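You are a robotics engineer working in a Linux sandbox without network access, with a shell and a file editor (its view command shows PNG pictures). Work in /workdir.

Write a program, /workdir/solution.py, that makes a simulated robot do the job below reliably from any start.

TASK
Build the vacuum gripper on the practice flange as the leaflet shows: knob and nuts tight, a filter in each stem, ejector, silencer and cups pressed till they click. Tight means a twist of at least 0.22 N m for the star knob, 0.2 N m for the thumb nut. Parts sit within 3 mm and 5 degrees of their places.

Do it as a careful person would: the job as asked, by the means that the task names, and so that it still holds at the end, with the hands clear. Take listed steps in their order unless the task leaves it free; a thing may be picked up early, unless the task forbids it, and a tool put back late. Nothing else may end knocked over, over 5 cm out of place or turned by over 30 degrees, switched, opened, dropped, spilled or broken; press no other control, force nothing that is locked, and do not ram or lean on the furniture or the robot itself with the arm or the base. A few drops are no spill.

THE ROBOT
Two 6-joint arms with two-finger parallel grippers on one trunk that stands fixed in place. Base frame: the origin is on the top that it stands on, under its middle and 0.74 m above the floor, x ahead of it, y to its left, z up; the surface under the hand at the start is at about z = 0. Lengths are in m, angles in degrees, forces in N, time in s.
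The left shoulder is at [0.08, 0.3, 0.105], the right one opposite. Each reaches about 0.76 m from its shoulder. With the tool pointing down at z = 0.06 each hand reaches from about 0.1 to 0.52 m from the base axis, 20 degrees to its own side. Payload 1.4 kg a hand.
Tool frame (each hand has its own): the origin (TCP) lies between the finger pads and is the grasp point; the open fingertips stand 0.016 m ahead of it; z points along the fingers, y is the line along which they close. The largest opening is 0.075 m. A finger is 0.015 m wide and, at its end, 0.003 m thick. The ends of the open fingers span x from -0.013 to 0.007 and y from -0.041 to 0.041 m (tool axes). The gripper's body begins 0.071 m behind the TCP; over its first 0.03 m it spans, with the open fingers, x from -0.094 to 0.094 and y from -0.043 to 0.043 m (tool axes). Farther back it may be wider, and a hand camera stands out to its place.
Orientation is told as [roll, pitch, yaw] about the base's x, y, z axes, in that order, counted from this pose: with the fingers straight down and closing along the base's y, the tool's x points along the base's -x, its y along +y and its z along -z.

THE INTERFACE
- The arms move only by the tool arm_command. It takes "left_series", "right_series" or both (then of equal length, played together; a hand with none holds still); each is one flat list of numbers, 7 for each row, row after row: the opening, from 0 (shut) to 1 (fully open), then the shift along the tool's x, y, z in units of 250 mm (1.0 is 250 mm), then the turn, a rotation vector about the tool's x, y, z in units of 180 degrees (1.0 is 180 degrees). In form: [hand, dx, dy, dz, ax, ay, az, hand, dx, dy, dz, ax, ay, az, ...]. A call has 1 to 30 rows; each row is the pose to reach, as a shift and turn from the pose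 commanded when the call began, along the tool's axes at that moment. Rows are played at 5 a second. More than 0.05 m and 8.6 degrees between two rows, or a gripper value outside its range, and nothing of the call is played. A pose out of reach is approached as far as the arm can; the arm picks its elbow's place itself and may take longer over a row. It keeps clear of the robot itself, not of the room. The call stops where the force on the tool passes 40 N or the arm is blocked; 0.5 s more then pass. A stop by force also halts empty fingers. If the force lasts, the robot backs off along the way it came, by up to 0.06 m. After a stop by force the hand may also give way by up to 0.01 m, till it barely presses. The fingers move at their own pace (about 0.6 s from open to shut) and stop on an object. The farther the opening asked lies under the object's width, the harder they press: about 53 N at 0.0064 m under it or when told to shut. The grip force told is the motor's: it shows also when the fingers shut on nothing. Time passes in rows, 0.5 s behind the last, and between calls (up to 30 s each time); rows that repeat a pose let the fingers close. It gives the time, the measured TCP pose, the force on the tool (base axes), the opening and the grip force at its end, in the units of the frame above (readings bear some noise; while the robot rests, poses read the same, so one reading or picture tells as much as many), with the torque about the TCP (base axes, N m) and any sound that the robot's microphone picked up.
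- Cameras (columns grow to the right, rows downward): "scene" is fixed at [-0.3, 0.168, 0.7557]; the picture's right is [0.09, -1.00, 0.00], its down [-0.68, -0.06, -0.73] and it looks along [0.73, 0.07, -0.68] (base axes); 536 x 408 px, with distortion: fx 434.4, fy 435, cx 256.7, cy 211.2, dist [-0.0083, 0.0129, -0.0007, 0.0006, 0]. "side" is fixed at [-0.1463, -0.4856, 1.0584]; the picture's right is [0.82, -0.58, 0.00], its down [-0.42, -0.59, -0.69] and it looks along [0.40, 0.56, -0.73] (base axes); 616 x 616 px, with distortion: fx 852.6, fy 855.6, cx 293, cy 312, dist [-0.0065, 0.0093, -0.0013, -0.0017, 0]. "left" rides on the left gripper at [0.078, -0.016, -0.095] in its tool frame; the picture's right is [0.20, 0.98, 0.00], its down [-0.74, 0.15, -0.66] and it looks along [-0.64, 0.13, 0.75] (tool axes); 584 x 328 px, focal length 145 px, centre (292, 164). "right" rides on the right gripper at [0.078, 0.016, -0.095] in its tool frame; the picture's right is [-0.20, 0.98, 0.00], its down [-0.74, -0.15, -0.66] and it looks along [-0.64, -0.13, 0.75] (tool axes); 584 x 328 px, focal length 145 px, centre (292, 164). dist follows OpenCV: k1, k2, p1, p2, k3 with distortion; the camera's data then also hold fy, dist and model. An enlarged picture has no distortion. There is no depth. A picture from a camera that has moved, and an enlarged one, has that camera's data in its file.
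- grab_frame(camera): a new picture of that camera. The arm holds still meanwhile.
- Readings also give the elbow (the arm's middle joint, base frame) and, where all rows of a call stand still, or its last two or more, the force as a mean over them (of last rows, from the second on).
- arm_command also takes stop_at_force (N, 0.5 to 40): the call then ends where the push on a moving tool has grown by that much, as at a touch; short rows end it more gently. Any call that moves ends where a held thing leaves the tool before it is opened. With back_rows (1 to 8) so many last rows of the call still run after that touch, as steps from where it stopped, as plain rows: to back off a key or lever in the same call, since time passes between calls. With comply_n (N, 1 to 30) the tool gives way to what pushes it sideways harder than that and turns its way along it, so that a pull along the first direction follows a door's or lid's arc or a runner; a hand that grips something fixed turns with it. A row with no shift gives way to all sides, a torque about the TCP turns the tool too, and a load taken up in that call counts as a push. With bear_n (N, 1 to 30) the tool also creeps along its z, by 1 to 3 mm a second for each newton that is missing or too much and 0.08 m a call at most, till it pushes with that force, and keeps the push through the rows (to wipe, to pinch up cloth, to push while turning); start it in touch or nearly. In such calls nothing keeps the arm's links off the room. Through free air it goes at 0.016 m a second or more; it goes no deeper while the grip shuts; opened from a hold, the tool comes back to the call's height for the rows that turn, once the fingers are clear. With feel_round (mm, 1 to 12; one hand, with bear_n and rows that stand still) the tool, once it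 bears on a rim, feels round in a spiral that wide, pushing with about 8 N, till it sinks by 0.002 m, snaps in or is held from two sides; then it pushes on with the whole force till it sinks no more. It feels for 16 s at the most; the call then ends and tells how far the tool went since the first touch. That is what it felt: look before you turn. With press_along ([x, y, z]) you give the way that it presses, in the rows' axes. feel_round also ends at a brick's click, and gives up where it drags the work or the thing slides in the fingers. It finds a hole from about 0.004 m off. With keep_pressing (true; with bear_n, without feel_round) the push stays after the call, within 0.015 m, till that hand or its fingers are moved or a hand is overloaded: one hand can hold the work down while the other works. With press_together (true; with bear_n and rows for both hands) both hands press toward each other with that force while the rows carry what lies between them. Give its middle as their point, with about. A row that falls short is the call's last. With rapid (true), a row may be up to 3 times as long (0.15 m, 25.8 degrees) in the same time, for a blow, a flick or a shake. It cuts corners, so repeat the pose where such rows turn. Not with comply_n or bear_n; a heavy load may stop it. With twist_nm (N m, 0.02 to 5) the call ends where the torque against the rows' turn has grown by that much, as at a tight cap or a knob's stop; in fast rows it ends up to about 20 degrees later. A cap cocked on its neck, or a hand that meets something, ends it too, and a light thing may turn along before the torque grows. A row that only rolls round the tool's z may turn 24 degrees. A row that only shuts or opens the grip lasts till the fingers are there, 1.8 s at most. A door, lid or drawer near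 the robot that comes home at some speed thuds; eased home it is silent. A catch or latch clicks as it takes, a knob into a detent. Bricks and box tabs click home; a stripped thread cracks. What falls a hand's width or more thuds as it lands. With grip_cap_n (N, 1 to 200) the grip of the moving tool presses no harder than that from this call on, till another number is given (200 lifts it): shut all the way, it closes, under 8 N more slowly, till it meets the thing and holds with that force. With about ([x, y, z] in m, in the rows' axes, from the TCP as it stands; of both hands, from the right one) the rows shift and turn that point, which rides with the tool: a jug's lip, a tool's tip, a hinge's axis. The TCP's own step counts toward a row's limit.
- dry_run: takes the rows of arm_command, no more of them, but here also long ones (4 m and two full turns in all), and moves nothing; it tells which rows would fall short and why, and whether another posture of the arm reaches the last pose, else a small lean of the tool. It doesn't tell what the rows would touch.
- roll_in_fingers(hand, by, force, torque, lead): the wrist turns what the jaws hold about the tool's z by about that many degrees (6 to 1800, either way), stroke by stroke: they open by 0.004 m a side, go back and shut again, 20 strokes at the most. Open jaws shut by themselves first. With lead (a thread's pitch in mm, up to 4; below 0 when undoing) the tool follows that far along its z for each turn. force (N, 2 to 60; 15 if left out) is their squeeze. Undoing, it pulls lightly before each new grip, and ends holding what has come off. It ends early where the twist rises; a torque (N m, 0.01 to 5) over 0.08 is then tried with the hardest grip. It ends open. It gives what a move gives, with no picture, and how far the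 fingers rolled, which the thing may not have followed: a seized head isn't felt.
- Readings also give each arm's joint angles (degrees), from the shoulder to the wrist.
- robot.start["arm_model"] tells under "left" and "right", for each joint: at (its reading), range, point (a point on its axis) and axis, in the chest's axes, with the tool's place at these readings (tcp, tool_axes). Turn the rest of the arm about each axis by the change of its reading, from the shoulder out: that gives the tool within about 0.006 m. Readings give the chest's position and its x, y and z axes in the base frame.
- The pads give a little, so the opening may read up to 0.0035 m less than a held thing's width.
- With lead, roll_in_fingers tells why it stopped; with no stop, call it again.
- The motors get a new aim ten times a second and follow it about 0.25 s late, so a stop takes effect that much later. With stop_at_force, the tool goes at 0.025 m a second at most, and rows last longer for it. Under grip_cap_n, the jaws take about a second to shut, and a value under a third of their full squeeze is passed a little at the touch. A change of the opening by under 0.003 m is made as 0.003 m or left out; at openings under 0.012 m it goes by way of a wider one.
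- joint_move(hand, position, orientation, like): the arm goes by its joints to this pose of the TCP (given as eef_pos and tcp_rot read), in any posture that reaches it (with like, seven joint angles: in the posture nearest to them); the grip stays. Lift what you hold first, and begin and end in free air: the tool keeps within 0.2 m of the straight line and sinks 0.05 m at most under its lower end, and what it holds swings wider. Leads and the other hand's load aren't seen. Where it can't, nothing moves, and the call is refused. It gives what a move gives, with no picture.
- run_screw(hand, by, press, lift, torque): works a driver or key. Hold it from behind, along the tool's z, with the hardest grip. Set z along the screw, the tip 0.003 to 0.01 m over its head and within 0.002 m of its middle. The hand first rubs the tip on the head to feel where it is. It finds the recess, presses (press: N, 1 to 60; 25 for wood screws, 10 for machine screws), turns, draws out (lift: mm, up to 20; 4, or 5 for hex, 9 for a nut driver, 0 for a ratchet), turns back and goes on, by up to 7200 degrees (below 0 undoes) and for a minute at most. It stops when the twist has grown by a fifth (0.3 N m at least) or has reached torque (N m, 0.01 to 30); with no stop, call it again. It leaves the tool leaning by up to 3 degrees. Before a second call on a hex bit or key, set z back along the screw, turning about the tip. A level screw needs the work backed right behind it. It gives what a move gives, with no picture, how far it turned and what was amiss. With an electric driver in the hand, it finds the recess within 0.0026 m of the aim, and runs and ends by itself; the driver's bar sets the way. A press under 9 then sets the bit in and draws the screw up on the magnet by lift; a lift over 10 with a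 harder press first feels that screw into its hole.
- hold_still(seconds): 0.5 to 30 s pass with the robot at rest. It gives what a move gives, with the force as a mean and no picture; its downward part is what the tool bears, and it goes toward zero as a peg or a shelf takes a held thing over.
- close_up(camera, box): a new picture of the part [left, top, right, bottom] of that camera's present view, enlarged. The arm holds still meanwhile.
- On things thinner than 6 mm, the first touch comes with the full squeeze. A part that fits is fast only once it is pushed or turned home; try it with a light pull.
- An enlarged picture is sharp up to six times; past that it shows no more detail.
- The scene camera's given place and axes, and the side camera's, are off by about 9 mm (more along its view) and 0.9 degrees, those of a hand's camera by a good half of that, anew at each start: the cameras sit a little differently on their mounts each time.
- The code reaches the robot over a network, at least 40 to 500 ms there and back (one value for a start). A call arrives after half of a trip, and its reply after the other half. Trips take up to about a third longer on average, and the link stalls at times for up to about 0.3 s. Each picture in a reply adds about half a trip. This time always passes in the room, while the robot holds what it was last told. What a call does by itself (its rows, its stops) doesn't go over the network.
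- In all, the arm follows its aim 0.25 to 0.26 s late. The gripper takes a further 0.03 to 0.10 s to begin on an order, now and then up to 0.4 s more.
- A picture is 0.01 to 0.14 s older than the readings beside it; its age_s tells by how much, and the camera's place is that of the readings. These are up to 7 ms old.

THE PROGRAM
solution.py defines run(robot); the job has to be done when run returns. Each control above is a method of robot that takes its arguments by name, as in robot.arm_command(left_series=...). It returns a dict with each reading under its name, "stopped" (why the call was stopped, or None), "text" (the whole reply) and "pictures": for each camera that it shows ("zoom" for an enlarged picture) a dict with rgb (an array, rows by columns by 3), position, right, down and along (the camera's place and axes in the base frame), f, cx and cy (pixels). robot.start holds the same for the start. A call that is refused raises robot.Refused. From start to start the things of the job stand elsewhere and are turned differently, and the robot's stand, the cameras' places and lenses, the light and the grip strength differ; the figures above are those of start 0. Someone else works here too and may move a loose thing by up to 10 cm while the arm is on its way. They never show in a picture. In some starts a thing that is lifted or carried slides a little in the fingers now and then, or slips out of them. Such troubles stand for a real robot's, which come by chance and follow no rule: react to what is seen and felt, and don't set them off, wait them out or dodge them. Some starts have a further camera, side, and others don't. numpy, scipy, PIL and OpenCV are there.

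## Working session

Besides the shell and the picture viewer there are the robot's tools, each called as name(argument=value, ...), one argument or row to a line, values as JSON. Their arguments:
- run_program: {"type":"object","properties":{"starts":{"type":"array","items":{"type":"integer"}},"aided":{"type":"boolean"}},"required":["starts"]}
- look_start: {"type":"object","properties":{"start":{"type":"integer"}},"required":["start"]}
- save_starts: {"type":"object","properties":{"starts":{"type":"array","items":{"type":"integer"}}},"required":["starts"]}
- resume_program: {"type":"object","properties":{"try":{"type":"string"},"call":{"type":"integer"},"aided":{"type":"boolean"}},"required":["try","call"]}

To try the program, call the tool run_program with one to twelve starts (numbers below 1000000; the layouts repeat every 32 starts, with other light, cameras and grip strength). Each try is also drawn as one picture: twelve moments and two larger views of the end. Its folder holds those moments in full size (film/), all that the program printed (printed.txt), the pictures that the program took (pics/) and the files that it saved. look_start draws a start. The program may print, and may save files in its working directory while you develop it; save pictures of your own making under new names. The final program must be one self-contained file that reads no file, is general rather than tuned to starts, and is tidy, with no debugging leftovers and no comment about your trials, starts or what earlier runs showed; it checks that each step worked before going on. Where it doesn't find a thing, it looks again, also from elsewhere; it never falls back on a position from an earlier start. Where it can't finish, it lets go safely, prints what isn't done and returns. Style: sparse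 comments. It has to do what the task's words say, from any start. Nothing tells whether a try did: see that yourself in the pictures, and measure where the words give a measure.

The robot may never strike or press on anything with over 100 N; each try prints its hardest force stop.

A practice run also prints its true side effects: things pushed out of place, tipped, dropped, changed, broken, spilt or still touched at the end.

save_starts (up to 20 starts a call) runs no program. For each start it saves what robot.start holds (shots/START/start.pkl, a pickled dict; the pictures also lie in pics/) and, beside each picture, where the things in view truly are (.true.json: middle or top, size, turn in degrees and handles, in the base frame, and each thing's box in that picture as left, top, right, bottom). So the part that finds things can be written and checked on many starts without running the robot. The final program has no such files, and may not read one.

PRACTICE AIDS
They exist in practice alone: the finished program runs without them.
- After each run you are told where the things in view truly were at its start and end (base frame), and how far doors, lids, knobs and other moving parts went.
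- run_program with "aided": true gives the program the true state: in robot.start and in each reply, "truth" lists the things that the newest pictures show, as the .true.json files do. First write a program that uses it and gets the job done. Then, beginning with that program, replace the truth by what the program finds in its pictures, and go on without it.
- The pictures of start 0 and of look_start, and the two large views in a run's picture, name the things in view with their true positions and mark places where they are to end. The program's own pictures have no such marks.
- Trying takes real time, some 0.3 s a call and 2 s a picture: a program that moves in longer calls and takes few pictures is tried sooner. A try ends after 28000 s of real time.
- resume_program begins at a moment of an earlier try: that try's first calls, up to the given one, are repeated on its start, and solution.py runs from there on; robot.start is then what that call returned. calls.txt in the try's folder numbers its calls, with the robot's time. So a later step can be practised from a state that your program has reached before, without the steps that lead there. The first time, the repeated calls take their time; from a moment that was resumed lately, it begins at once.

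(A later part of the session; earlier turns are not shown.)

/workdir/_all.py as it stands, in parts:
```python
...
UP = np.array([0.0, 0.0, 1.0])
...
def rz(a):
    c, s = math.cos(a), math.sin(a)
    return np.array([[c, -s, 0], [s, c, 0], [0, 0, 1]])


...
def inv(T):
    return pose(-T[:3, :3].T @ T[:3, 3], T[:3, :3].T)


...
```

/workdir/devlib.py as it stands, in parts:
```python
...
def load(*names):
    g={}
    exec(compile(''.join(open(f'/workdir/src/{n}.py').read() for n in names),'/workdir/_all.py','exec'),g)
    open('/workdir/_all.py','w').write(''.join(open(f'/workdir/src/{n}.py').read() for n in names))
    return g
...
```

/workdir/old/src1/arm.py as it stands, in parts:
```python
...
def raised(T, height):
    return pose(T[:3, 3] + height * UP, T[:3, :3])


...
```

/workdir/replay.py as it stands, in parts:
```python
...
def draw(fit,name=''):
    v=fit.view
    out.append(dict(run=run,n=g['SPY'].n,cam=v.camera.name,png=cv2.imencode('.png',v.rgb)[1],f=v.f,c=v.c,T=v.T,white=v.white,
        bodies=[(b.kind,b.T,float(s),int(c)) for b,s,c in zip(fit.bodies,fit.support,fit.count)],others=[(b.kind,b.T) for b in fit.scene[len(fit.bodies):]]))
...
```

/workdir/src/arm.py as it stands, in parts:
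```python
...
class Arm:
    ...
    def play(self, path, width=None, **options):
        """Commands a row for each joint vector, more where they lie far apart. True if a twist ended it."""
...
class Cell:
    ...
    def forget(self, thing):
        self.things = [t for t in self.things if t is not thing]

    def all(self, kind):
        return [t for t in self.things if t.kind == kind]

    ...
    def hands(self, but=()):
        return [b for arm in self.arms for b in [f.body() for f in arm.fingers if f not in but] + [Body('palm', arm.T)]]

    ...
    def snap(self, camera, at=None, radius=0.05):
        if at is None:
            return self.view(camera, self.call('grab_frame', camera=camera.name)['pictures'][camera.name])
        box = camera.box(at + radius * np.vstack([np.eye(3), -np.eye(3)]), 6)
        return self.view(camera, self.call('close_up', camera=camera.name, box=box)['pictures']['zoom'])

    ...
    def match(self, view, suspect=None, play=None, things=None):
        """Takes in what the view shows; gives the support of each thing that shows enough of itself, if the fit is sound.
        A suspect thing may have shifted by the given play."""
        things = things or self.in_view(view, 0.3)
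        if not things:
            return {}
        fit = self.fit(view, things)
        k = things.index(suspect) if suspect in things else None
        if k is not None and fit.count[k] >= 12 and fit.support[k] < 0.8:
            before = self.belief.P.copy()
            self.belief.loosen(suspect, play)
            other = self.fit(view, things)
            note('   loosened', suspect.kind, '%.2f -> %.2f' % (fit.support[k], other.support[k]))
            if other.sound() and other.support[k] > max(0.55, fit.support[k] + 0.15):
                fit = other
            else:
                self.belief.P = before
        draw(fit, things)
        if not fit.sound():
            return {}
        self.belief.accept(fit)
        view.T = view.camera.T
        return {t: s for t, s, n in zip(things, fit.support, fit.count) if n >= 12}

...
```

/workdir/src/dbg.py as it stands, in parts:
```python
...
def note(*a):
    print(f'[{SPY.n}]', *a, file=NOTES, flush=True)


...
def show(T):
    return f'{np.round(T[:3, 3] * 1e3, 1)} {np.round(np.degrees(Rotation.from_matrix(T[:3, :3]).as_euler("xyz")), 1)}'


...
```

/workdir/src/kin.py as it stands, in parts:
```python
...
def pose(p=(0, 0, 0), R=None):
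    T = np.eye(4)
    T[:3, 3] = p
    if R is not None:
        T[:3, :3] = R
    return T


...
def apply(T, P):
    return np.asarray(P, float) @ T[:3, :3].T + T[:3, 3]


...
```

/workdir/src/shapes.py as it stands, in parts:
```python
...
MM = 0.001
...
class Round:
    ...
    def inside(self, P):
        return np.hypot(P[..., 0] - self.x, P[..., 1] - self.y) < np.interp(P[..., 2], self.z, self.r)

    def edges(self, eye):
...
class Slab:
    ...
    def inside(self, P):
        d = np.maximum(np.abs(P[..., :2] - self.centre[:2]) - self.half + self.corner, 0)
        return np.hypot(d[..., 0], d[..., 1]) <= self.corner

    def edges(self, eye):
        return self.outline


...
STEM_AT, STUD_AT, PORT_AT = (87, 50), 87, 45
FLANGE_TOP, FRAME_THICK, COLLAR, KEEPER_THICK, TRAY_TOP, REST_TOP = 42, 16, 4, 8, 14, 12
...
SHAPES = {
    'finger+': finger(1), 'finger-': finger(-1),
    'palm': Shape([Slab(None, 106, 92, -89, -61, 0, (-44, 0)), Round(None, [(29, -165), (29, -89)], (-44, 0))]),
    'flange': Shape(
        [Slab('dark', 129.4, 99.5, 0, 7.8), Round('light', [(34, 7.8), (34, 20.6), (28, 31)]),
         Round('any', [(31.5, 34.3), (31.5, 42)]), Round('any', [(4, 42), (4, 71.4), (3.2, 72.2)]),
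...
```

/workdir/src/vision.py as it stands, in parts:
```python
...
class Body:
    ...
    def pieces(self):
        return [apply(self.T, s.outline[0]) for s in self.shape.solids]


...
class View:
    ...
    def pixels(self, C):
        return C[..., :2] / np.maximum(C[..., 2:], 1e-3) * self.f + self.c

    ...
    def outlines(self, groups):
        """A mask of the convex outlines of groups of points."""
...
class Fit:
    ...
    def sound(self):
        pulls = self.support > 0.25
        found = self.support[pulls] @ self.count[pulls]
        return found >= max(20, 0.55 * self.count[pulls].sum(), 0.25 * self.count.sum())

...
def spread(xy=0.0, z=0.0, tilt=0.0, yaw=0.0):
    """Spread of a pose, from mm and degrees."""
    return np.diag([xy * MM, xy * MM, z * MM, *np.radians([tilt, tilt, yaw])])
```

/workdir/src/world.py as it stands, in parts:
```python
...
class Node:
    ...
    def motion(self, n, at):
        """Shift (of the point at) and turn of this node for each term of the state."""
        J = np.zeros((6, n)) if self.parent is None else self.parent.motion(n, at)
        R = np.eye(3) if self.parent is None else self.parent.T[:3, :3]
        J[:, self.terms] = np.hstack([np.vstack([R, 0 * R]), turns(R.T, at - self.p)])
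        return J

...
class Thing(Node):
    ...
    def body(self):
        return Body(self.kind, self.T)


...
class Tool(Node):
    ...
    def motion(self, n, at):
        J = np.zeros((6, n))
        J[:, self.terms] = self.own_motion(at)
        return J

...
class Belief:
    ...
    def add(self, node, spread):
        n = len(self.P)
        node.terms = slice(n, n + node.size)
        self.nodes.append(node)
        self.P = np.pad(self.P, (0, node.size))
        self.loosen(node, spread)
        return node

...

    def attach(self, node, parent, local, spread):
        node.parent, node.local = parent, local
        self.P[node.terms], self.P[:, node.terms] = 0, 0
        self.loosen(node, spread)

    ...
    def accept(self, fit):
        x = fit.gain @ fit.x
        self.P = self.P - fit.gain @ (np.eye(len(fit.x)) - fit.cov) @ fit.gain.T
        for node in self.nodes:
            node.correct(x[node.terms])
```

View /workdir/v/a.png

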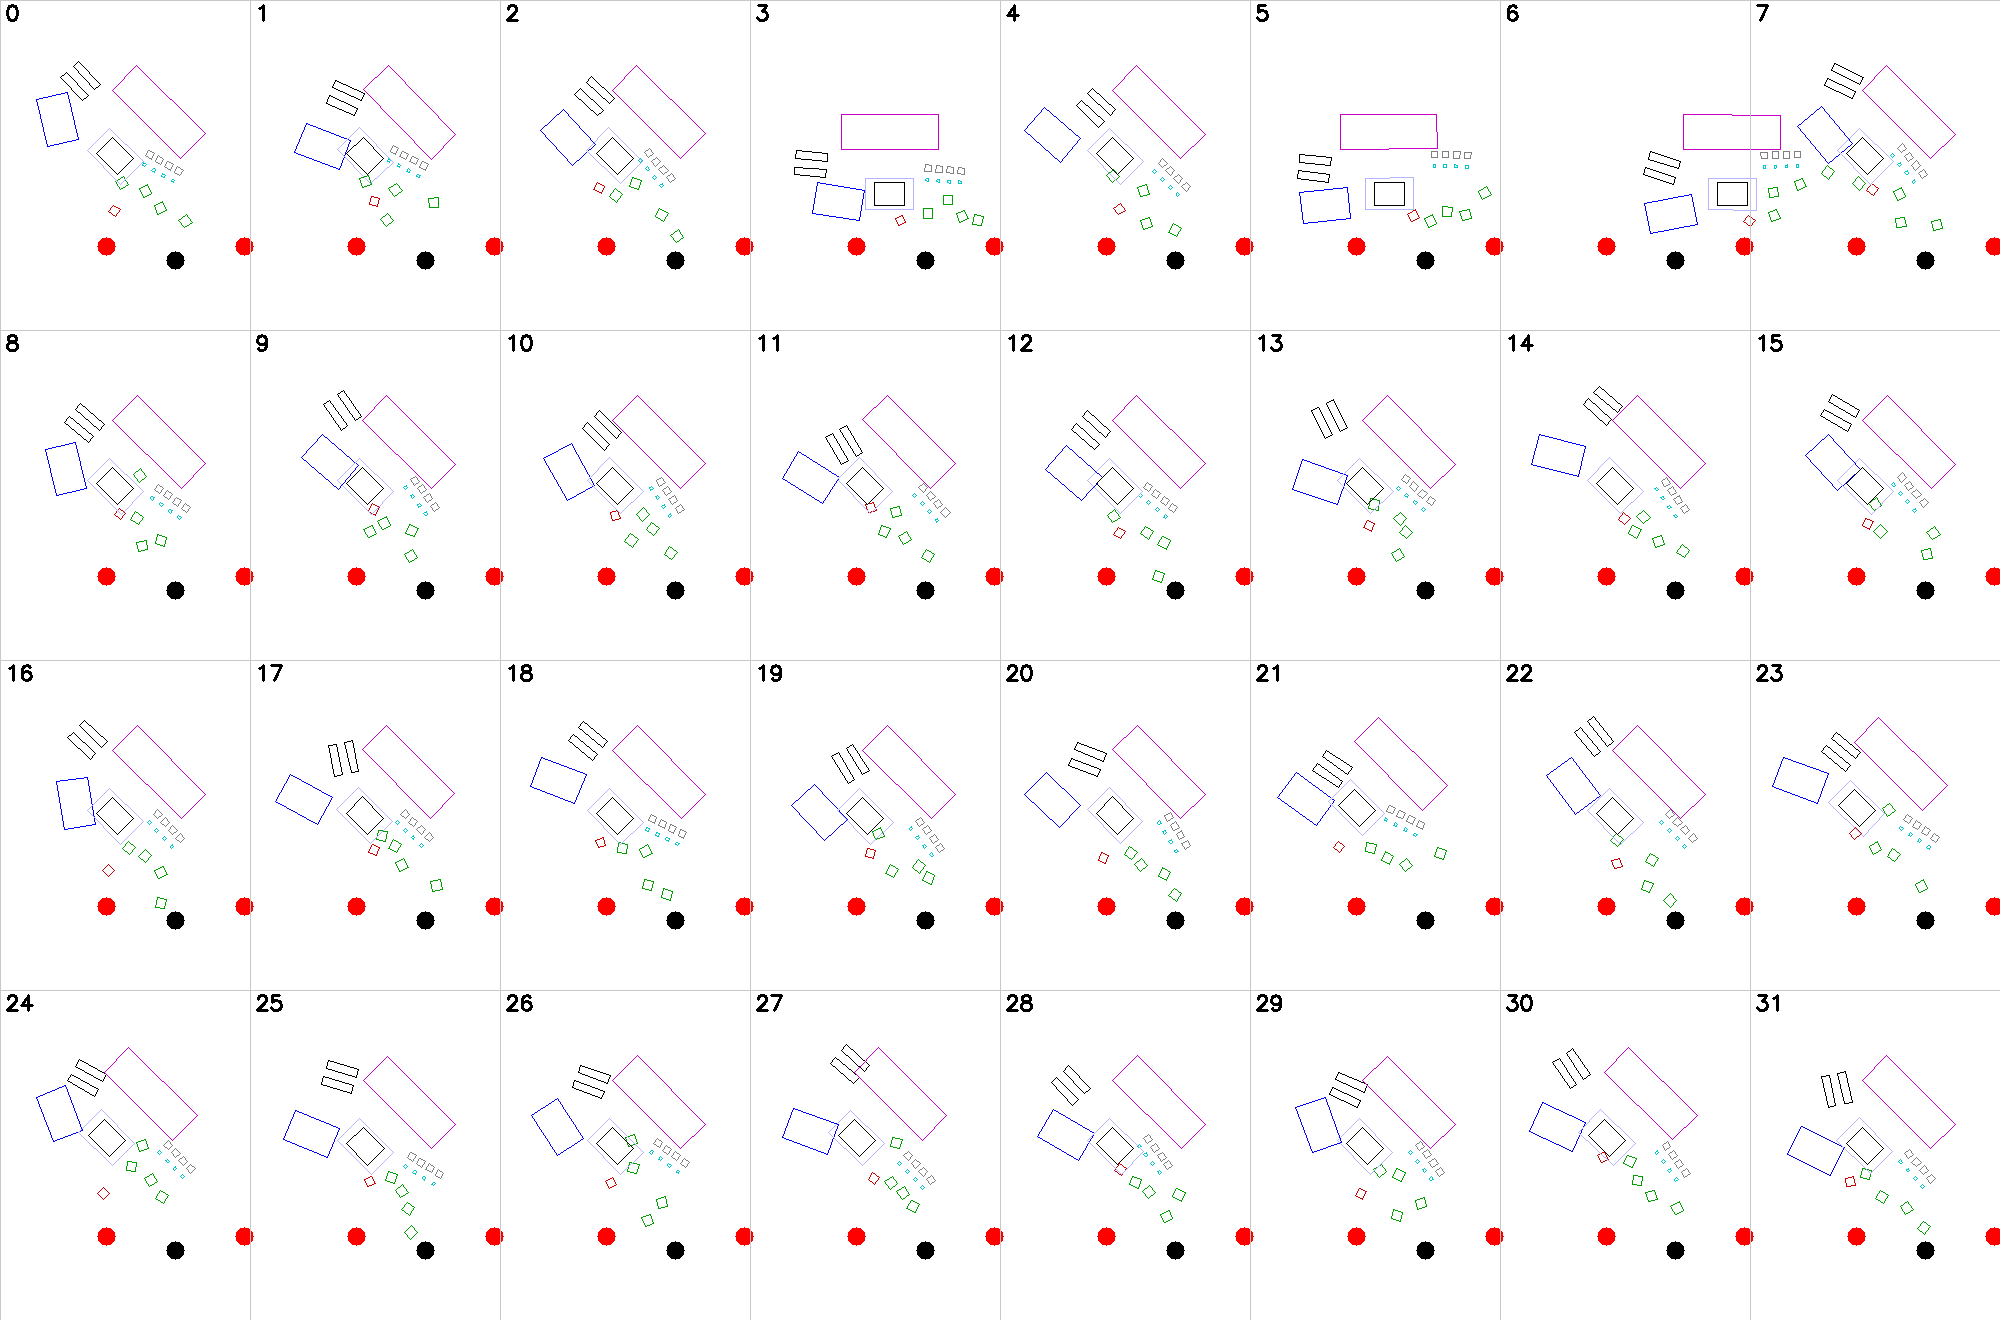

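```bash
cd /workdir; ls old old/src1; ls runs | tr '\n' ' '; for r in $(ls runs | grep start0 | tail -22); do n=$(grep -c "twist_nm" runs/$r/solution.py); echo $r $n $(wc -l < runs/$r/notes.txt 2>/dev/null); done
```

```text
old:
arm0.py
dbg0.py
kin.py
shapes.py
src1
t1.py
t2.py
t3.py
vision.py

old/src1:
arm.py
arm0.py
dbg.py
dbg0.py
e1.py
e2.py
e3.py
e4.py
kin.py
room.py
shapes.py
t1.py
t2.py
t3.py
vision.py
world.py
x0.py
001_start0 004_start0 005_start0 006_start0 007_start0 008_start0 009_start0 010_start0 011_start0 012_start0 013_start0 014_start0 015_start0 016_start0 017_start0 018_start0 019_start0 020_start0 021_start0 022_start0 023_start0 024_start0 025_start0 026_start0 027_start0 028_start0 029_start0 030_start0 031_start0 032_start0 033_start0 034_start0 035_start0 036_start0 037_start0 038_start0 038_start1 038_start21 038_start3 038_start6 038_start9 017_start0 0 13
018_start0 0 15
019_start0 0 50
020_start0 0 29
021_start0 0 10
022_start0 0 25
023_start0 0 82
024_start0 0 35
025_start0 0 13
026_start0 0 60
027_start0 0 5
028_start0 0 102
029_start0 0 74
030_start0 0 22
031_start0 0 34
032_start0 0 60
033_start0 0 52
034_start0 0 74
035_start0 0 52
036_start0 0 45
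037_start0 1 35
038_start0 0 9
```

```bash
cd /workdir; sed -n '/^def main/,$p' runs/037_start0/solution.py | head -90; cut -c1-220 runs/037_start0/notes.txt; echo; sed -n '/^def main/,$p' runs/038_start0/solution.py | head -60
```

```text
def main(robot):
    W = restore('036_start0', 435)
    cell = W['cell']; L = cell.arms[0]; side = cell.fixed[0]; fr = W['frame']; n2 = W['nut2']
    local = pose([-0.087, 0, 0.028])
    rel = lambda: inv(fr.T @ local) @ n2.T
    h0 = heading_at(L, n2.p)
    H = inv(hold(0, math.radians(16), 0.004))
    P = lambda psi, z: turn_pose(L, fr.T @ local, H, h0 + math.radians(psi), z)
    z = 0.0033; psi = 70
    def now():
        y = L.T[:3, 1]; return math.degrees(wrap(math.atan2(y[1], y[0]) - math.pi / 2 - h0))
    for k in range(12):
        t0 = time.time()
        st = L.play([L.joints(P(a, z - 0.001)) for a in (*np.linspace(psi, -80, 21)[1:], -80)], twist_nm=0.25)
        note(now(), st, show(rel()), L.force, 'twist %.2f' % twist_of(L, n2.p), L.width, LOG[-1][3].get('heard'), 'clock', LOG[-1][3]['clock'], 'real %.1f' % (time.time() - t0))
        if st or twist_of(L, n2.p) > 0.2: break
        z -= 0.00042; psi = -80
        L.set_width(0.034)
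        L.sweep([L.joints(P(a, z)) for a in np.linspace(psi, 70, 21)]); psi = 70
        L.set_width(0)
    checkpoint(W, 'seat')
    psi = now()
    if psi < -20:
        L.set_width(0.034); L.sweep([L.joints(P(a, z)) for a in np.linspace(psi, 70, 21)]); psi = 70; L.set_width(0)
    for k in range(22):
        psi -= 4
        st = L.play([L.joints(P(psi, 0))] * 3)
        note(psi, '%.1f' % now(), st, show(rel()), L.force, 'twist %.2f' % twist_of(L, n2.p), L.width, LOG[-1][3].get('heard'))
        if st or LOG[-1][3].get('heard'): break
    L.set_width(0.034); look(cell, L.camera, n2.p, 0.04)
[436] -79.46344042679023 None [-0.3 -0.9  2.9] [ 0.2  3.4 58.3] [-3.4 -0.4  0.5] twist 0.02 0.0248 None clock 858.6 real 15.7
[440] -79.8920150283115 None [1.6 2.  3.5] [-0.1  2.7 57.9] [-1.9  0.6 -0.3] twist 0.06 0.0248 None clock 870.8 real 11.6
[444] -79.81163375019895 None [1.4 2.1 3.7] [-0.2  2.6 58. ] [-2.8 -0.3  0.8] twist -0.01 0.0248 None clock 883.0 real 10.3
[448] -79.77435172570372 None [1.1 0.8 3.4] [-0.   2.8 58. ] [-1.6  0.4  0.5] twist 0.01 0.0248 None clock 895.1 real 13.1
[452] -79.84863211545418 None [1.6 2.8 2.8] [-0.1  2.5 57.9] [ 0.4 -0.5  0.8] twist 0.02 0.0248 None clock 907.3 real 9.8
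[456] -79.77432237742302 None [2.3 2.9 1.3] [-0.   2.8 58. ] [ 3.2 -0.7  0.1] twist -0.02 0.0248 None clock 919.5 real 14.4
[460] -79.52193445970978 None [1.8 2.3 1.8] [ 0.   2.5 58.3] [-0.1  0.2  0.7] twist 0.01 0.0248 None clock 931.7 real 16.8
[464] -79.67454920279731 None [1.1 1.5 1.4] [-0.   2.8 58.1] [-1.3 -0.6 -0.2] twist 0.05 0.0248 None clock 943.9 real 17.1
[468] -79.81980421007304 None [1.7 2.3 1.4] [-0.2  2.7 58. ] [-3.7 -0.9  0.6] twist 0.03 0.0248 None clock 956.4 real 16.5
[472] -79.9739401222901 None [1.2 2.  1.1] [-0.   2.8 57.8] [0.5 0.3 1.9] twist 0.01 0.0248 None clock 968.5 real 15.5
[476] -22.639474827297995 stopped in row 13 (left hand): the torque grew by the amount asked; the commanded pose is now the measured one [-2.   4.3  0.6] [  0.5   2.2 115.2] [ 0.4 -0.2  0.6] twist -0.04 0.0248 None clock
[476] checkpoint seat
[480] 66 68.9 None [-5.4 -2.4 -1.3] [  -0.1    2.  -153.3] [ 2.1 -1.1  1.1] twist 0.20 0.0248 None
[481] 62 65.1 None [-5.3 -1.9 -1.2] [  -0.1    2.  -157.1] [ 0.6  0.  -0.4] twist 0.19 0.0248 None
[482] 58 61.4 None [-5.8 -2.6 -1.7] [  -0.     2.1 -160.8] [-1.1 -0.5 -1.9] twist 0.36 0.0248 None
[483] 54 57.7 None [-5.5 -1.2 -1.4] [   0.     1.9 -164.5] [0.3 1.2 0.4] twist 0.20 0.0248 None
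[484] 50 53.7 None [-5.7 -1.  -1.4] [   0.     2.  -168.5] [ 0.3 -0.6  0.6] twist 0.23 0.0248 None
[485] 46 50.2 None [-5.7 -0.8 -1.5] [  -0.    2. -172.] [-0.1 -0.5 -0.8] twist 0.31 0.0248 None
[486] 42 46.2 None [-5.8 -0.6 -1.7] [  -0.2    1.9 -176.1] [-0.4 -0.1 -1.1] twist 0.33 0.0248 None
[487] 38 42.4 None [-6.1 -0.4 -1.2] [  -0.2    2.1 -179.8] [ 2.2 -0.7  0.8] twist 0.42 0.0248 None
[488] 34 38.9 None [-5.7  0.4 -1.3] [ -0.1   2.2 176.7] [ 0.7 -0.1  0.7] twist 0.43 0.0248 None
[489] 30 34.7 None [-6.   0.7 -1.3] [ -0.3   1.9 172.5] [0.9 0.1 1.2] twist 0.43 0.0248 None
[490] 26 30.4 None [-6.6  1.7 -1.5] [ -0.3   1.9 168.2] [ 0.7 -1.2 -0.2] twist 0.33 0.0248 None
[491] 22 25.9 None [-7.3  2.2 -1.3] [ -0.3   1.7 163.7] [ 1.6  0.5 -0.2] twist 0.22 0.0245 None
[492] 18 21.7 None [-7.2  2.7 -1.4] [ -0.2   1.6 159.5] [ 0.5  0.2 -1.9] twist 0.26 0.0241 None
[493] 14 18.6 None [-7.7  3.  -1.4] [ -0.2   1.5 156.4] [ 1.7 -0.7  0.2] twist 0.44 0.0241 None
[494] 10 15.4 None [-7.4  3.2 -1.6] [ -0.2   1.6 153.2] [ 1.  -1.3 -0.3] twist 0.60 0.0241 None
[495] 6 11.6 None [-7.2  3.9 -1.6] [ -0.2   1.5 149.4] [ 0.5 -1.2  0.1] twist 0.57 0.0241 None
[496] 2 8.1 None [-7.1  4.2 -1.8] [ -0.2   1.5 145.9] [-1.6 -1.8 -2.5] twist 0.62 0.0241 None
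[497] -2 4.2 None [-7.4  4.5 -1.6] [ -0.1   1.5 142. ] [-0.6 -1.6 -2.2] twist 0.69 0.0241 None
[498] -6 0.5 None [-7.3  5.  -1.4] [ -0.1   1.5 138.3] [ 0.4 -1.2 -0.8] twist 0.77 0.0241 None
[499] -10 -3.6 None [-7.3  5.5 -1.1] [ -0.    1.4 134.2] [ 0.9 -1.5 -0.9] twist 0.67 0.0245 None
[500] -14 -8.0 None [-7.3  6.1 -1.2] [ -0.1   1.2 129.8] [ 1.3 -1.9 -0.3] twist 0.66 0.0245 None
[501] -18 -11.8 None [-7.   7.6 -1.2] [ -0.   1. 126.] [ 0.5 -0.9 -0.7] twist 0.70 0.0245 None
[503] look  left [('frame', 0.98, 52), ('keeper', 0.4, 91), ('stem', 0.73, 67), ('stem', 0.73, 26), ('nut', 0.09, 108)] x2 3.6

def main(robot):
    lay = pickle.load(open('/workdir/lay.pkl', 'rb'))
    n = int(os.getcwd().split('start')[-1]) % 32
    note(os.getcwd(), time.time())
    cell = Cell(robot); L = cell.arms[1 if n == 6 else 0]
    fl = cell.add('flange', lay[n]['flange'], None, spread(4, 0, 0, 2))
    for tilt, psi, h in ((20, 0, 0.14), (20, 70, 0.10), (20, -70, 0.10), (35, 0, 0.09), (10, 0, 0.10)):
        T = at(L, fl.p + h * UP, tilt, psi); T = pose(T[:3, 3] + 0.02 * unit(T[:3, 0] * [-1, -1, 0]), T[:3, :3])
        if room(L, T) < 1: continue
        travel(L, T); look(cell, L.camera, fl.p + 0.03 * UP, 0.07, [fl])
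    travel(L, at(L, foot(L.hand) + [0.05, 0.22 * SIDE[L.hand], 0.15], 20))
    for c in cell.fixed: look(cell, c, fl.p + 0.03 * UP, 0.07, [fl])
    note(show(fl.T), show(lay[n]['flange']), time.time())
```

```bash
cd /workdir; for r in 036 035; do sed -n '/^def main/,$p' runs/${r}_start0/solution.py | head -60; cut -c1-200 runs/${r}_start0/notes.txt | tail -32; done; grep -h "stop\|heard" runs/03[3-7]_start0/texts.txt | cut -c1-260 | grep -v "None [^|]*$" | head -12
```

```text
def main(robot):
    W = restore('029_start0', 374)
    cell = W['cell']; L = cell.arms[0]; side = cell.fixed[0]; fr = W['frame']
    v = cell.snap(side); p = v.on_level(np.array([232., 510.]), 0.008); note(p)
    n2 = W['nut2'] = cell.add('nut', lv(p[0], p[1], 0), None, spread(3, 0, 0, 0))
    look(cell, side, n2.p, 0.05, [n2])
    local = pose([-0.087, 0, 0.028])
    dest = (fr.T @ local)[:3, 3]
    t = tilt_for(L, [n2.p, dest], 0.005, 0, 16); note('tilt', math.degrees(t), dest)
    pick(L, n2, hold(heading_at(L, n2.p, 0) - yaw_of(n2.T), t, 0.004), 0.045, 0.03)
    checkpoint(W, 'held')
    G = insert(L, n2, fr, local, 0.012, heading_at(L, dest, 70), 0.035, 0.0, None, 3)
    checkpoint(W, 'on')
    rel = lambda: inv(fr.T @ local) @ n2.T
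    h0 = heading_at(L, n2.p)
    P = lambda psi, z: turn_pose(L, fr.T @ local, n2.local, h0 + math.radians(psi), z)
    z = rel()[2, 3]; psi = 70
    for k in range(4):
        while psi > -80:
            path = [L.joints(P(a, z - 0.003)) for a in (*np.linspace(psi, psi - 50, 8)[1:], psi - 50)]
            psi -= 50
            st = L.play(path); z = rel()[2, 3]
            note(psi, st, show(rel()), L.force, 'twist %.2f' % twist_of(L, n2.p), L.width, LOG[-1][3].get('heard'))
        z = rel()[2, 3]
        L.line(P(psi, z)); L.set_width(0.034)
        Lc = n2.local; cell.belief.attach(n2, fr, inv(fr.T) @ n2.T, spread(0.5, 1, 1, 0))
        P = lambda psi, z: turn_pose(L, fr.T @ local, Lc, h0 + math.radians(psi), z)
        L.sweep([L.joints(P(a, z)) for a in np.linspace(psi, 70, 21)]); psi = 70
        L.line(P(psi, z)); look(cell, L.camera, n2.p, 0.05); note('free', show(rel()), gap(L.T, P(psi, z))[:3] * 1e3)
        grab(L, n2)
        P = lambda psi, z: turn_pose(L, fr.T @ local, n2.local, h0 + math.radians(psi), z)
    checkpoint(W, 'strokes')
[391] look  left [('frame', 0.95, 178), ('flange', 1.0, 9), ('keeper', 0.56, 179), ('knob', 0.7, 33), ('stem', 0.58, 101)] x2 6.1
[394] look  left [('frame', 0.78, 40), ('keeper', 0.45, 87), ('stem', 0.74, 57), ('stem', 0.87, 45), ('nut', 0.94, 98)] x2 7.3
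[397] try [ 0.6 -0.3 17. ] [   0.1   -0.2 -152.5] -> [-0.6  0.6  5.2] [  -0.3   -0.2 -152.4] [1.9 0.7 4.6]
[398] push -4 [-1.3  0.1  4.2] [  -0.6   -0.2 -152.4] [ 1.4 -0.5  5.6] [0.09 0.34 0.  ]
[399] look  left [('frame', 0.94, 36), ('keeper', 0.41, 88), ('stem', 0.89, 18), ('stem', 0.93, 43), ('nut', 0.91, 98)] x2 3.8
[399] [-0.6 -0.5  5.4] [  -0.5   -0.1 -152.4] None
[399] checkpoint on
[400] 20 None [-1.3 -0.3  5.1] [ -0.   -0.1 158.4] [-1.  -0.1  2.3] twist 0.01 0.0248 None
[401] -30 None [-0.6 -0.3  5. ] [  0.3  -0.  108.3] [-0.2  0.6  1.3] twist 0.04 0.0248 None
[402] -80 None [-0.1 -1.   4.5] [ 0.   0.6 58.3] [-1.3 -1.3  0.6] twist 0.03 0.0248 None
[407] look  left [('frame', 0.98, 84), ('keeper', 0.46, 126), ('stem', 0.86, 36), ('stem', 0.93, 100), ('nut', 0.93, 117)] x2 6.0
[407] free [-0.9 -1.1  4.6] [-0.8 -0.1 57.6] [ 0.34 -0.8   0.59]
[408] grabbed nut width 0.0248 force 53.1 [ 1.   0.  20.9] [180.  -16.7 180. ]
[409] 20 None [-1.7  0.2  4.4] [  0.2  -0.4 158.4] [ 0.8 -0.1  1.6] twist -0.01 0.0248 None
[410] -30 None [-1.4 -0.1  4.3] [  0.3   0.  108.4] [1.5 0.5 1.6] twist 0.03 0.0248 None
[411] -80 None [-0.4 -0.9  4.2] [ 0.1  0.3 58.2] [-0.3 -0.8  0.9] twist 0.05 0.0248 None
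[416] look  left [('frame', 0.98, 91), ('keeper', 0.46, 126), ('stem', 0.8, 35), ('stem', 0.9, 101), ('nut', 0.9, 116)] x2 3.2
[416] free [-0.6 -0.8  4.4] [-0.7 -0.2 57.4] [ 0.72 -0.89 -1.23]
[417] grabbed nut width 0.0248 force 53.0 [ 1.4  0.  21.8] [180.  -17.2 180. ]
[418] 20 None [-1.9 -1.   3.6] [  0.2  -0.  158.5] [-0.9 -0.2  0.3] twist 0.04 0.0248 None
[419] -30 None [-0.7 -0.6  3.5] [  0.3   0.1 108.5] [-0.3  1.3  0.5] twist 0.02 0.0248 None
[420] -80 None [-0.7 -1.6  3.4] [-0.2  0.6 58. ] [-1.6 -1.3  0.5] twist 0.05 0.0248 None
[425] look  left [('frame', 0.99, 89), ('keeper', 0.51, 119), ('stem', 0.84, 32), ('stem', 0.92, 101), ('nut', 0.93, 116)] x2 4.3
[425] free [-0.9 -1.   3.8] [-0.5  0.  57.8] [ 0.24  0.68 -1.1 ]
[426] grabbed nut width 0.0248 force 52.9 [ 0.2  0.  22.7] [180.  -17.6 180. ]
[427] 20 None [-1.6 -0.6  3.5] [  0.2  -0.2 158.3] [-1.3  0.9  1.5] twist -0.01 0.0248 None
[428] -30 None [-1.2 -0.8  3.2] [  0.2   0.3 108.1] [-0.7 -0.6 -0.6] twist 0.04 0.0248 None
[429] -80 None [-0.8 -1.5  3.3] [ 0.2  0.5 58.4] [ 0.3 -0.7 -0.1] twist 0.01 0.0248 None
[434] look  left [('frame', 0.99, 91), ('keeper', 0.51, 121), ('stem', 0.81, 32), ('stem', 0.89, 101), ('nut', 0.97, 116)] x2 1.8
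[434] free [-0.7 -0.9  3.5] [-0.7 -0.1 57.6] [ 0.14 -0.2  -1.28]
[435] grabbed nut width 0.0248 force 53.2 [-0.1  0.  23.4] [180.  -18.1 180. ]
[435] checkpoint strokes
def main(robot):
    W = restore('033_start0', 492)
    cell = W['cell']; L = cell.arms[0]; side = cell.fixed[0]; fr = W['frame']
    stems = sorted([W[f'stem{i}'] for i in range(4)], key=lambda s: -np.linalg.norm(s.p - foot('left')))
    part, st = W['filter2'], stems[0]
    t = tilt_for(L, [part.p, st.p + 0.04 * UP], 0.016, 0, 10); note('tilt', math.degrees(t))
    pick(L, part, hold(heading_at(L, part.p) - yaw_of(part.T), t, 0.015), 0.03, 0.03)
    local = pose([0, 0, 0.028])
    G = insert(L, part, st, local, 0.012, heading_at(L, st.p), 0.035, -0.002, 'filter')
    L.set_width(0.022); L.held = None; cell.belief.attach(part, st, local, spread(0.3, 1, 0.5, 0))
    L.line(above(L, L.T, 0.02)); look(cell, L.camera, st.p + 0.04 * UP, 0.03); note(show(part.local), truth('filter'), LOG[-2][3].get('heard'), LOG[-3][3].get('heard'))
    checkpoint(W, 'filter')
    part = W['cup1']
    t = tilt_for(L, [part.p, st.p + 0.04 * UP], 0.016, 0, 10); note('tilt', math.degrees(t))
    pick(L, part, hold(heading_at(L, part.p) - yaw_of(part.T), t, 0.010), 0.06, 0.04)
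    checkpoint(W, 'held')
    G = insert(L, part, st, local, 0.024, heading_at(L, st.p), 0.045, 0.0, 'suction cup', 2)
    checkpoint(W, 'cup on')
    press(L, part, st, local, range(3, 33, 3))
    release(L, part, st, local, 0.055, 'suction cup')
    checkpoint(W, 'cup')
[521] look  left [('cup', 0.74, 117)] x2 16.2
[525] look  left [('cup', 0.57, 142), ('tray', 0.9, 10), ('filter', 0.0, 0), ('filter', 0.0, 0)] x2 2.9
[525] gap [-0.06  0.19  0.51] [-0.2  0.7  0.1]
[526] grabbed cup width 0.0328 force 50.8 [ 6.   0.  26.5] [180.  -25.2 180. ]
[527] look  left [('cup', 0.15, 75), ('tray', 0.89, 19), ('filter', 0.0, 0), ('filter', 0.0, 0)] x2 2.3
[528] lifted [-0.3 -0.4 -0.8] 0.0328
[530] look  left [('cup', 0.1, 68), ('tray', 0.81, 68), ('filter', 0.89, 37), ('filter', 0.0, 0), ('stem', 0.0, 0)] x2 14.1
[530] [ 6.6 -0.1 26.6] [-179.8  -26.2  180. ]
[530] checkpoint held
[532] look  left [('frame', 0.92, 61), ('keeper', 0.71, 114), ('cup', 0.25, 92), ('stem', 0.49, 74), ('stem', 0.67, 73)] x2 3.2
[535] look  left [('cup', 0.62, 151), ('stem', 0.9, 71), ('filter', 0.75, 8)] x2 8.9
[538] try [ 0.7  1.9 28.4] [  0.   -0.4 133.3] -> [-0.6 -1.9 12.4] [  0.1  -0.3 133.6] [ 0.4 -0.4  0.7]
[539] push 8 [ 0.5 -0.7  8.9] [  0.2  -0.6 133.5] [ 0.2 -0.3 -1. ] [ 0.   -0.03  0.01]
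[540] push 2 [ 0.1 -0.8  4.6] [  0.1  -0.8 133.5] [-0.6 -1.1  0.8] [-0.02  0.02  0.02]
[541] push -4 [-0.1 -0.3  4. ] [  0.1  -1.  133.5] [-0.3  0.3  6.6] [0.01 0.16 0.  ]
[542] look  left [('frame', 0.97, 33), ('keeper', 0.84, 62), ('cup', 0.6, 149), ('stem', 0.95, 19), ('filter', 0.0, 0)] x2 2.7
[542] [-0.3  0.2  5.1] [  0.   -1.1 133.5] [([0.549, 0.286, 0.109], -120.0, 2, [0.09, 0.128])]
[542] checkpoint cup on
[543] press 3 None [ 1.  -2.6  4.6] [  0.2  -0.8 133.5] [ 0.5 -0.1  2.4] [-0.01  0.01 -0.03] 0.04 None
[544] press 6 None [ 1.8 -2.3  3. ] [  0.2  -0.5 133.4] [-0.4 -0.3  4.4] [ 0.03  0.02 -0.01] 0.04 None
[545] press 9 None [ 1.5 -3.   2.2] [  0.1  -0.3 133.4] [ 1.8 -0.1  9.8] [0.   0.05 0.02] 0.04 None
[546] press 12 None [ 2.3 -3.   0.6] [ -0.   -0.1 133.5] [ 0.7 -0.6 11.2] [-0.02  0.08  0.  ] 0.04 None
[547] press 15 None [ 3.7 -3.3 -0.8] [  0.    0.3 133.5] [ 1.3 -0.5 12.7] [ 0.01 -0.01 -0.01] 0.04 None
[548] press 18 None [ 3.  -4.4 -1.9] [  0.1   0.5 133.5] [ 1.8 -0.3 16. ] [-0.01 -0.03 -0.04] 0.04 None
[549] press 21 None [ 4.3 -5.  -4.8] [  0.    1.  133.5] [ 2.5 -0.1 20.5] [ 0.   -0.1   0.02] 0.04 None
[550] press 24 None [ 4.8 -4.8 -6.4] [  0.1   1.2 133.4] [ 1.4 -0.6 21.8] [-0.01 -0.01 -0.03] 0.04 snap
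[551] look  left [('frame', 0.04, 48), ('keeper', 0.03, 77), ('cup', 0.61, 151), ('stem', 0.0, 0), ('filter', 0.0, 0)] x2 1.7
[551] [ 3.9 -5.3 -6.1] [  0.    1.1 133.5]
[552] [ 0.4 -2.4  5.1] [  0.1  -0.6 133.5] [-3.5 -0.2 -1.6]
[556] look  left [('frame', 0.97, 64), ('keeper', 0.6, 124), ('cup', 0.95, 153), ('stem', 0.58, 38), ('stem', 1.0, 13)] x2 7.7
[556] released [ 0.2 -0.4  3.5] [0.3 0.1 0. ] [([0.548, 0.286, 0.108], -120.0, 0, [0.09, 0.125])]
[556] checkpoint cup
448 840.5 arm_command {} None left joints allow a turn about the tool's z of: [120.0, -120.0] | heard: snap
479 884.5 arm_command {} None left joints allow a turn about the tool's z of: [120.0, -120.0] | heard: snap
550 986.9 arm_command {} None left joints allow a turn about the tool's z of: [120.0, -120.0] | heard: snap
476 981.0 arm_command {'twist_nm': 0.25} stopped in row 13 (left hand): the torque grew by the amount asked; the commanded pose is now the measured one left joints allow a turn about the tool's z of: [90.0, -140.0] | stopped in row 13 (left hand): the torque g
```

```bash
cd /workdir/src; cat > find.py <<'E'


# ---------------------------------------------------------------- finding things

# For each kind that stands on the table: how many there are, its colour, and the height (mm) at which its outline is sought.
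STOCK = {'flange': (1, 'dark', 7), 'frame': (1, 'blue', 14), 'tray': (1, 'wood', 13), 'keeper': (2, 'dark', 14),
         'cup': (4, 'green', 20), 'knob': (1, 'dark', 11), 'nut': (2, 'yellow', 11)}
POCKETS = ([('stem', (48 * k - 96, 25, TRAY_TOP)) for k in range(4)] + [('filter', (48 * k - 96, -25, 4)) for k in range(4)]
           + [('silencer', (96, -25, TRAY_TOP)), ('ejector', (96, 25, TRAY_TOP))])
RED_AT = {'frame': (PORT_AT, 0, FRAME_THICK), 'tray': (96, 25, 30)}
OBLONG = ('flange', 'frame', 'tray', 'keeper')


def colour_map(view, colour):
    """From 1 where the picture has that colour to -1 where it hasn't."""
    image = cv2.GaussianBlur(view.image, (0, 0), 0.7)
    level = image.mean(2)
    r, g, b = np.moveaxis(image / (level[..., None] + 0.05), 2, 0)
    excess = {'blue': lambda: b - r - 0.5, 'green': lambda: g - (r + b) / 2 - 0.3, 'red': lambda: r - g - 0.8, 'wood': lambda: r - b - 0.25,
              'yellow': lambda: np.minimum((r + g) / 2 - b - 0.55, 0.8 - r + g),
              'dark': lambda: np.minimum(0.5 - level, 0.4 - np.abs(r - b) - np.abs(g - (r + b) / 2))}[colour]()
    return np.clip(excess / 0.1, -1, 1)


def sample(view, image, P):
    C = apply(inv(view.T), P)
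    uv = np.where(C[..., 2:] > 0.03, view.pixels(C), -9).clip(-9, 9999).astype(np.float32)
    return cv2.remap(image, uv, None, cv2.INTER_LINEAR)


def template(kind, yaw, pitch):
    """Weights that add up to 1/2 over a kind's coloured outline and to -1/2 over a ring round it."""
    shape = SHAPES[kind]
    n = int((shape.radius + 0.022) / pitch)
    P = np.dstack([*np.meshgrid(*[np.arange(-n, n + 1) * pitch] * 2), np.zeros((2 * n + 1,) * 2)]) @ rz(yaw)
    own, other = np.zeros((2, 2 * n + 1, 2 * n + 1), bool)
    for solid in shape.solids:
        mask = own if solid.cue == STOCK[kind][1] else other
        mask |= solid.inside(P + solid.centre[2] * UP)
    away = cv2.distanceTransform(np.uint8(~own), cv2.DIST_L2, 3) * pitch
    ring, own = (away > 0.008) & (away < 0.022), own & ~other
    return np.float32(own / own.sum() - ring / ring.sum()) / 2


def on_bench(flange, P):
    """Whether points lie where parts can stand, and not behind the leaflet with its pictures of them."""
    x, y, _ = np.moveaxis(apply(inv(flange.T), P), -1, 0)
    return (np.abs(x) < 0.65) & (y > -0.45) & (y < np.where(np.abs(x) < 0.24, 0.19, 0.3))


def candidates(cell, view, kind, most=4):
    """Poses at which the view seems to show a new thing of that kind, the likeliest first."""
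    _, colour, height = STOCK[kind]
    known = [t.body() for t in cell.things] + cell.hands()
    covered = cv2.dilate(np.uint8(view.outlines([p for b in known for p in b.pieces()]) | view.blocked), np.ones((3, 3)))
    pitch = max(0.003, SHAPES[kind].radius / 22)
    x, y = np.meshgrid(np.arange(-0.05, 1.05, pitch), np.arange(-0.85, 0.85, pitch))
    P = np.dstack([x, y, np.full_like(x, height * MM)])
    signs = sample(view, np.where(covered, np.float32(0), colour_map(view, colour)), P)
    signs *= view.T[2, 3] > 0.35 * np.linalg.norm(P - view.T[:3, 3], axis=2)
    yaws = np.radians(np.arange(0, 180, 7.5)) if kind in OBLONG else [0.0]
    scores = np.array([cv2.filter2D(signs, -1, template(kind, yaw, pitch), borderType=cv2.BORDER_CONSTANT) for yaw in yaws])
    score = scores.max(0)
    for flange in cell.all('flange'):
        score *= on_bench(flange, P)
    found, taken = [], [t.p for t in cell.all(kind)]
    while len(found) < most:
        for p in taken:
            score[np.hypot(x - p[0], y - p[1]) < max(0.035, 0.7 * SHAPES[kind].radius)] = 0
        k = np.unravel_index(score.argmax(), score.shape)
        if score[k] < 0.5:
            break
        found.append(pose([x[k], y[k], 0], rz(yaws[scores[:, k[0], k[1]].argmax()])))
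        note('   candidate', kind, show(found[-1]), '%.2f' % score[k])
        taken = [P[k]]
    return found


def right_way(cell, view, kind, T):
    """Of a pose and its half turn: the flange faces the robot, and frame and tray have a red end."""
    def merit(T):
        if kind == 'flange':
            return T[:2, 1] @ T[:2, 3]
        patch = np.mgrid[-12:13:3, -12:13:3, 0:1][..., 0].T * MM + np.array(RED_AT[kind]) * MM
        return sample(view, red, apply(T, patch)).mean() + 0.05 * T[:3, 0] @ cell.all('flange')[0].T[:3, 0]
    red = colour_map(view, 'red')
    return max(T, T @ pose(R=rz(math.pi)), key=merit) if kind == 'flange' or kind in RED_AT else T


def confirm(cell, camera, kind, T):
    """Takes a thing in, if a close-up shows its edges."""
    view = cell.snap(camera, T[:3, 3], SHAPES[kind].radius + 0.025)
    T = right_way(cell, view, kind, T)
    if kind == 'keeper':
        thing = cell.add(kind, raised(T, REST_TOP / 2), None, spread(4, 6, 2, 5))
    else:
        thing = cell.add(kind, T, None, spread(4, 0.2, 0.1, 5 * (kind in OBLONG)))
    cell.belief.sighted(thing, camera, kind in OBLONG)
    fit = cell.fit(view, [thing])
    draw(fit, [thing])
    if fit.support[0] < 0.6 or fit.count[0] < (150 if kind in OBLONG else 50):
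        cell.forget(thing)
        return None
    cell.belief.accept(fit)
    return thing
E
python3 - <<'E'
import re
s=open('/workdir/src/world.py').read()
s=s.replace('''    def attach(self, node, parent, local, spread):''','''    def remove(self, node):
        keep = np.r_[:node.terms.start, node.terms.stop:len(self.P)]
        self.P, self.nodes = self.P[np.ix_(keep, keep)], [n for n in self.nodes if n is not node]
        for later in self.nodes:
            if later.terms.start > node.terms.start:
                later.terms = slice(later.terms.start - node.size, later.terms.stop - node.size)

    def sighted(self, node, camera, oblong):
        """A new node on the table was placed by a camera's picture, so it shares that camera's errors."""
        J, sight = camera.motion(len(self.P), node.p), node.p - camera.p
        A = np.eye(len(self.P))
        A[node.terms] += np.vstack([J[:3] - np.outer(sight / sight[2], J[2]), 0 * J[:2], oblong * J[5]])
        self.P = A @ self.P @ A.T

    def attach(self, node, parent, local, spread):''')
open('/workdir/src/world.py','w').write(s)
s=open('/workdir/src/arm.py').read()
s=s.replace('''        self.things = [t for t in self.things if t is not thing]
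''','''        for rider in [t for t in self.things if t.parent is thing]:
            self.forget(rider)
        self.things.remove(thing)
        self.belief.remove(thing)
''')
s=s.replace('''        """Takes in what the view shows; gives the support of each thing that shows enough of itself, if the fit is sound.
        A suspect thing may have shifted by the given play."""''','''        """Takes in what the view shows, and gives the support of each thing that should show; none has any in an unsound fit.
        A suspect thing may have shifted by the given play."""''')
s=s.replace('''        if not fit.sound():
            return {}
        self.belief.accept(fit)
        view.T = view.camera.T
        return {t: s for t, s, n in zip(things, fit.support, fit.count) if n >= 12}''','''        if fit.sound():
            self.belief.accept(fit)
            view.T = view.camera.T
        return {t: s * fit.sound() for t, s, n in zip(things, fit.support, fit.count) if n >= 12}''')
open('/workdir/src/arm.py','w').write(s)
E
python3 - <<'E'
import pickle
s=pickle.load(open('/workdir/shots/0/start.pkl','rb'))
print({k:(v if k not in('pictures','arm_model','text') else '...') for k,v in s.items()})
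print({k:{a:(b if a!='rgb' else b.shape) for a,b in v.items()} for k,v in s['pictures'].items()})
L=pickle.load(open('/workdir/runs/037_start0/log.pkl','rb'))
for n,name,a,r in L[-2:]: print(name,a,{k:v for k,v in r.items() if k not in('pictures','text')},{k:{a:b for a,b in v.items() if a!='rgb'} for k,v in r['pictures'].items()})
E
```

```text
{'stopped': None, 'text': '...', 'clock': 0.0, 'left_eef_pos': [0.3977, 0.2965, 0.1008], 'left_tcp_rot': [-0.3, 1.2, 0.0], 'left_wrist_force': [-1.3, -0.6, 0.6], 'left_wrist_torque': [0.01, 0.01, 0.0], 'left_gripper_width': 0.0749, 'left_gripper_force': 0.0, 'left_joint angles': [0.4, 25.7, 0.0, 78.7, 76.8, 89.7, 0.4], 'left_elbow': [0.1939, 0.2988, 0.3434], 'right_eef_pos': [0.3874, -0.221, 0.1188], 'right_tcp_rot': [-0.2, 2.1, -0.1], 'right_wrist_force': [-0.1, 0.2, 0.2], 'right_wrist_torque': [-0.02, 0.0, -0.02], 'right_gripper_width': 0.0749, 'right_gripper_force': 0.2, 'right_joint angles': [11.9, 26.2, 0.0, 74.0, 81.8, 89.8, 12.0], 'right_elbow': [0.194, -0.2719, 0.3419], 'chest position': [-0.0002, -0.0001, 0.105], 'chest axes': [[1.0, 0.0, 0.0], [0.0, 1.0, 0.0], [0.0, 0.0, 1.0]], 'pictures': '...', 'arm_model': '...'}
{'scene': {'position': array([-0.3   ,  0.168 ,  0.7557]), 'right': array([ 0.0939, -0.9956,  0.    ]), 'down': array([-0.6762, -0.0638, -0.734 ]), 'along': array([ 0.7307,  0.0689, -0.6792]), 'f': 434.4, 'cx': 256.7, 'cy': 211.2, 'fy': 435.0, 'dist': array([-0.0083,  0.0129, -0.0007,  0.0006,  0.    ]), 'model': 'radial', 'age_s': 0.074, 'rgb': (408, 536, 3)}, 'right': {'position': array([ 0.3133, -0.2041,  0.2172]), 'right': array([ 0.2056,  0.9785, -0.0117]), 'down': array([ 0.762 , -0.1526,  0.6294]), 'along': array([ 0.6141, -0.1383, -0.7771]), 'f': 145.2, 'cx': 292.0, 'cy': 164.0, 'age_s': 0.028, 'rgb':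 (328, 584, 3)}, 'left': {'position': array([0.3212, 0.2799, 0.1978]), 'right': array([-2.020e-01,  9.794e-01, -1.000e-04]), 'down': array([0.7533, 0.1554, 0.6391]), 'along': array([ 0.6259,  0.129 , -0.7691]), 'f': 145.2, 'cx': 292.0, 'cy': 164.0, 'age_s': 0.025, 'rgb': (328, 584, 3)}, 'side': {'position': array([-0.1463, -0.4856,  1.0584]), 'right': array([ 0.8175, -0.576 ,  0.    ]), 'down': array([-0.4177, -0.5928, -0.6886]), 'along': array([ 0.3966,  0.5629, -0.7252]), 'f': 852.6, 'cx': 293.0, 'cy': 312.0, 'fy': 855.6, 'dist': array([-0.0065,  0.0093, -0.0013, -0.0017,  0.    ]), 'model': 'radial', 'age_s': 0.085, 'rgb': (616, 616, 3)}}
arm_command {'left_series': [0.453333, 0.0, 0.0, 0.0, 0.0, 0.0, 0.0]} {'stopped': None, 'clock': 1016.3, 'left_eef_pos': [0.5146, 0.3238, 0.1015], 'left_tcp_rot': [1.5, -20.9, -13.7], 'left_wrist_force': [-2.3, 0.2, -0.3], 'left_mean force': [-0.8, -0.52, -0.4], 'left_wrist_torque': [-0.03, -0.03, 0.02], 'left_gripper_width': 0.0346, 'left_gripper_force': 0.1, 'left_joint angles': [-3.1, 31.7, 0.0, 69.4, 58.4, 85.5, -15.7], 'left_elbow': [0.2182, 0.3088, 0.33], 'right_eef_pos': [0.3874, -0.2209, 0.1188], 'right_tcp_rot': [-0.2, 2.1, -0.1], 'right_wrist_force': [0.0, 0.5, -0.9], 'right_mean force': [0.4, 0.19, -0.2], 'right_wrist_torque': [0.02, -0.05, -0.01], 'right_gripper_width': 0.0749, 'right_gripper_force': 0.0, 'right_joint angles': [11.9, 26.3, 0.0, 74.0, 81.9, 89.8, 12.0], 'right_elbow': [0.194, -0.2719, 0.3419], "left joints allow a turn about the tool's z of": [100.0, -140.0], 'chest position': [-0.0002, -0.0001, 0.105], 'chest axes': [[1.0, 0.0, 0.0], [0.0, 1.0, 0.0], [0.0, 0.0, 1.0]]} {}
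close_up {'camera': 'left', 'box': [227, 108, 358, 181]} {'stopped': None, '4.46 times; it has an f, cx and cy of its own': ''} {'zoom': {'position': array([0.4063, 0.33  , 0.1619]), 'right': array([ 0.0408,  0.9979, -0.0493]), 'down': array([0.4738, 0.0242, 0.8803]), 'along': array([ 0.8797, -0.0592, -0.4719]), 'f': 647.3, 'cx': 289.8, 'cy': 250.9, 'age_s': 0.026}}
```

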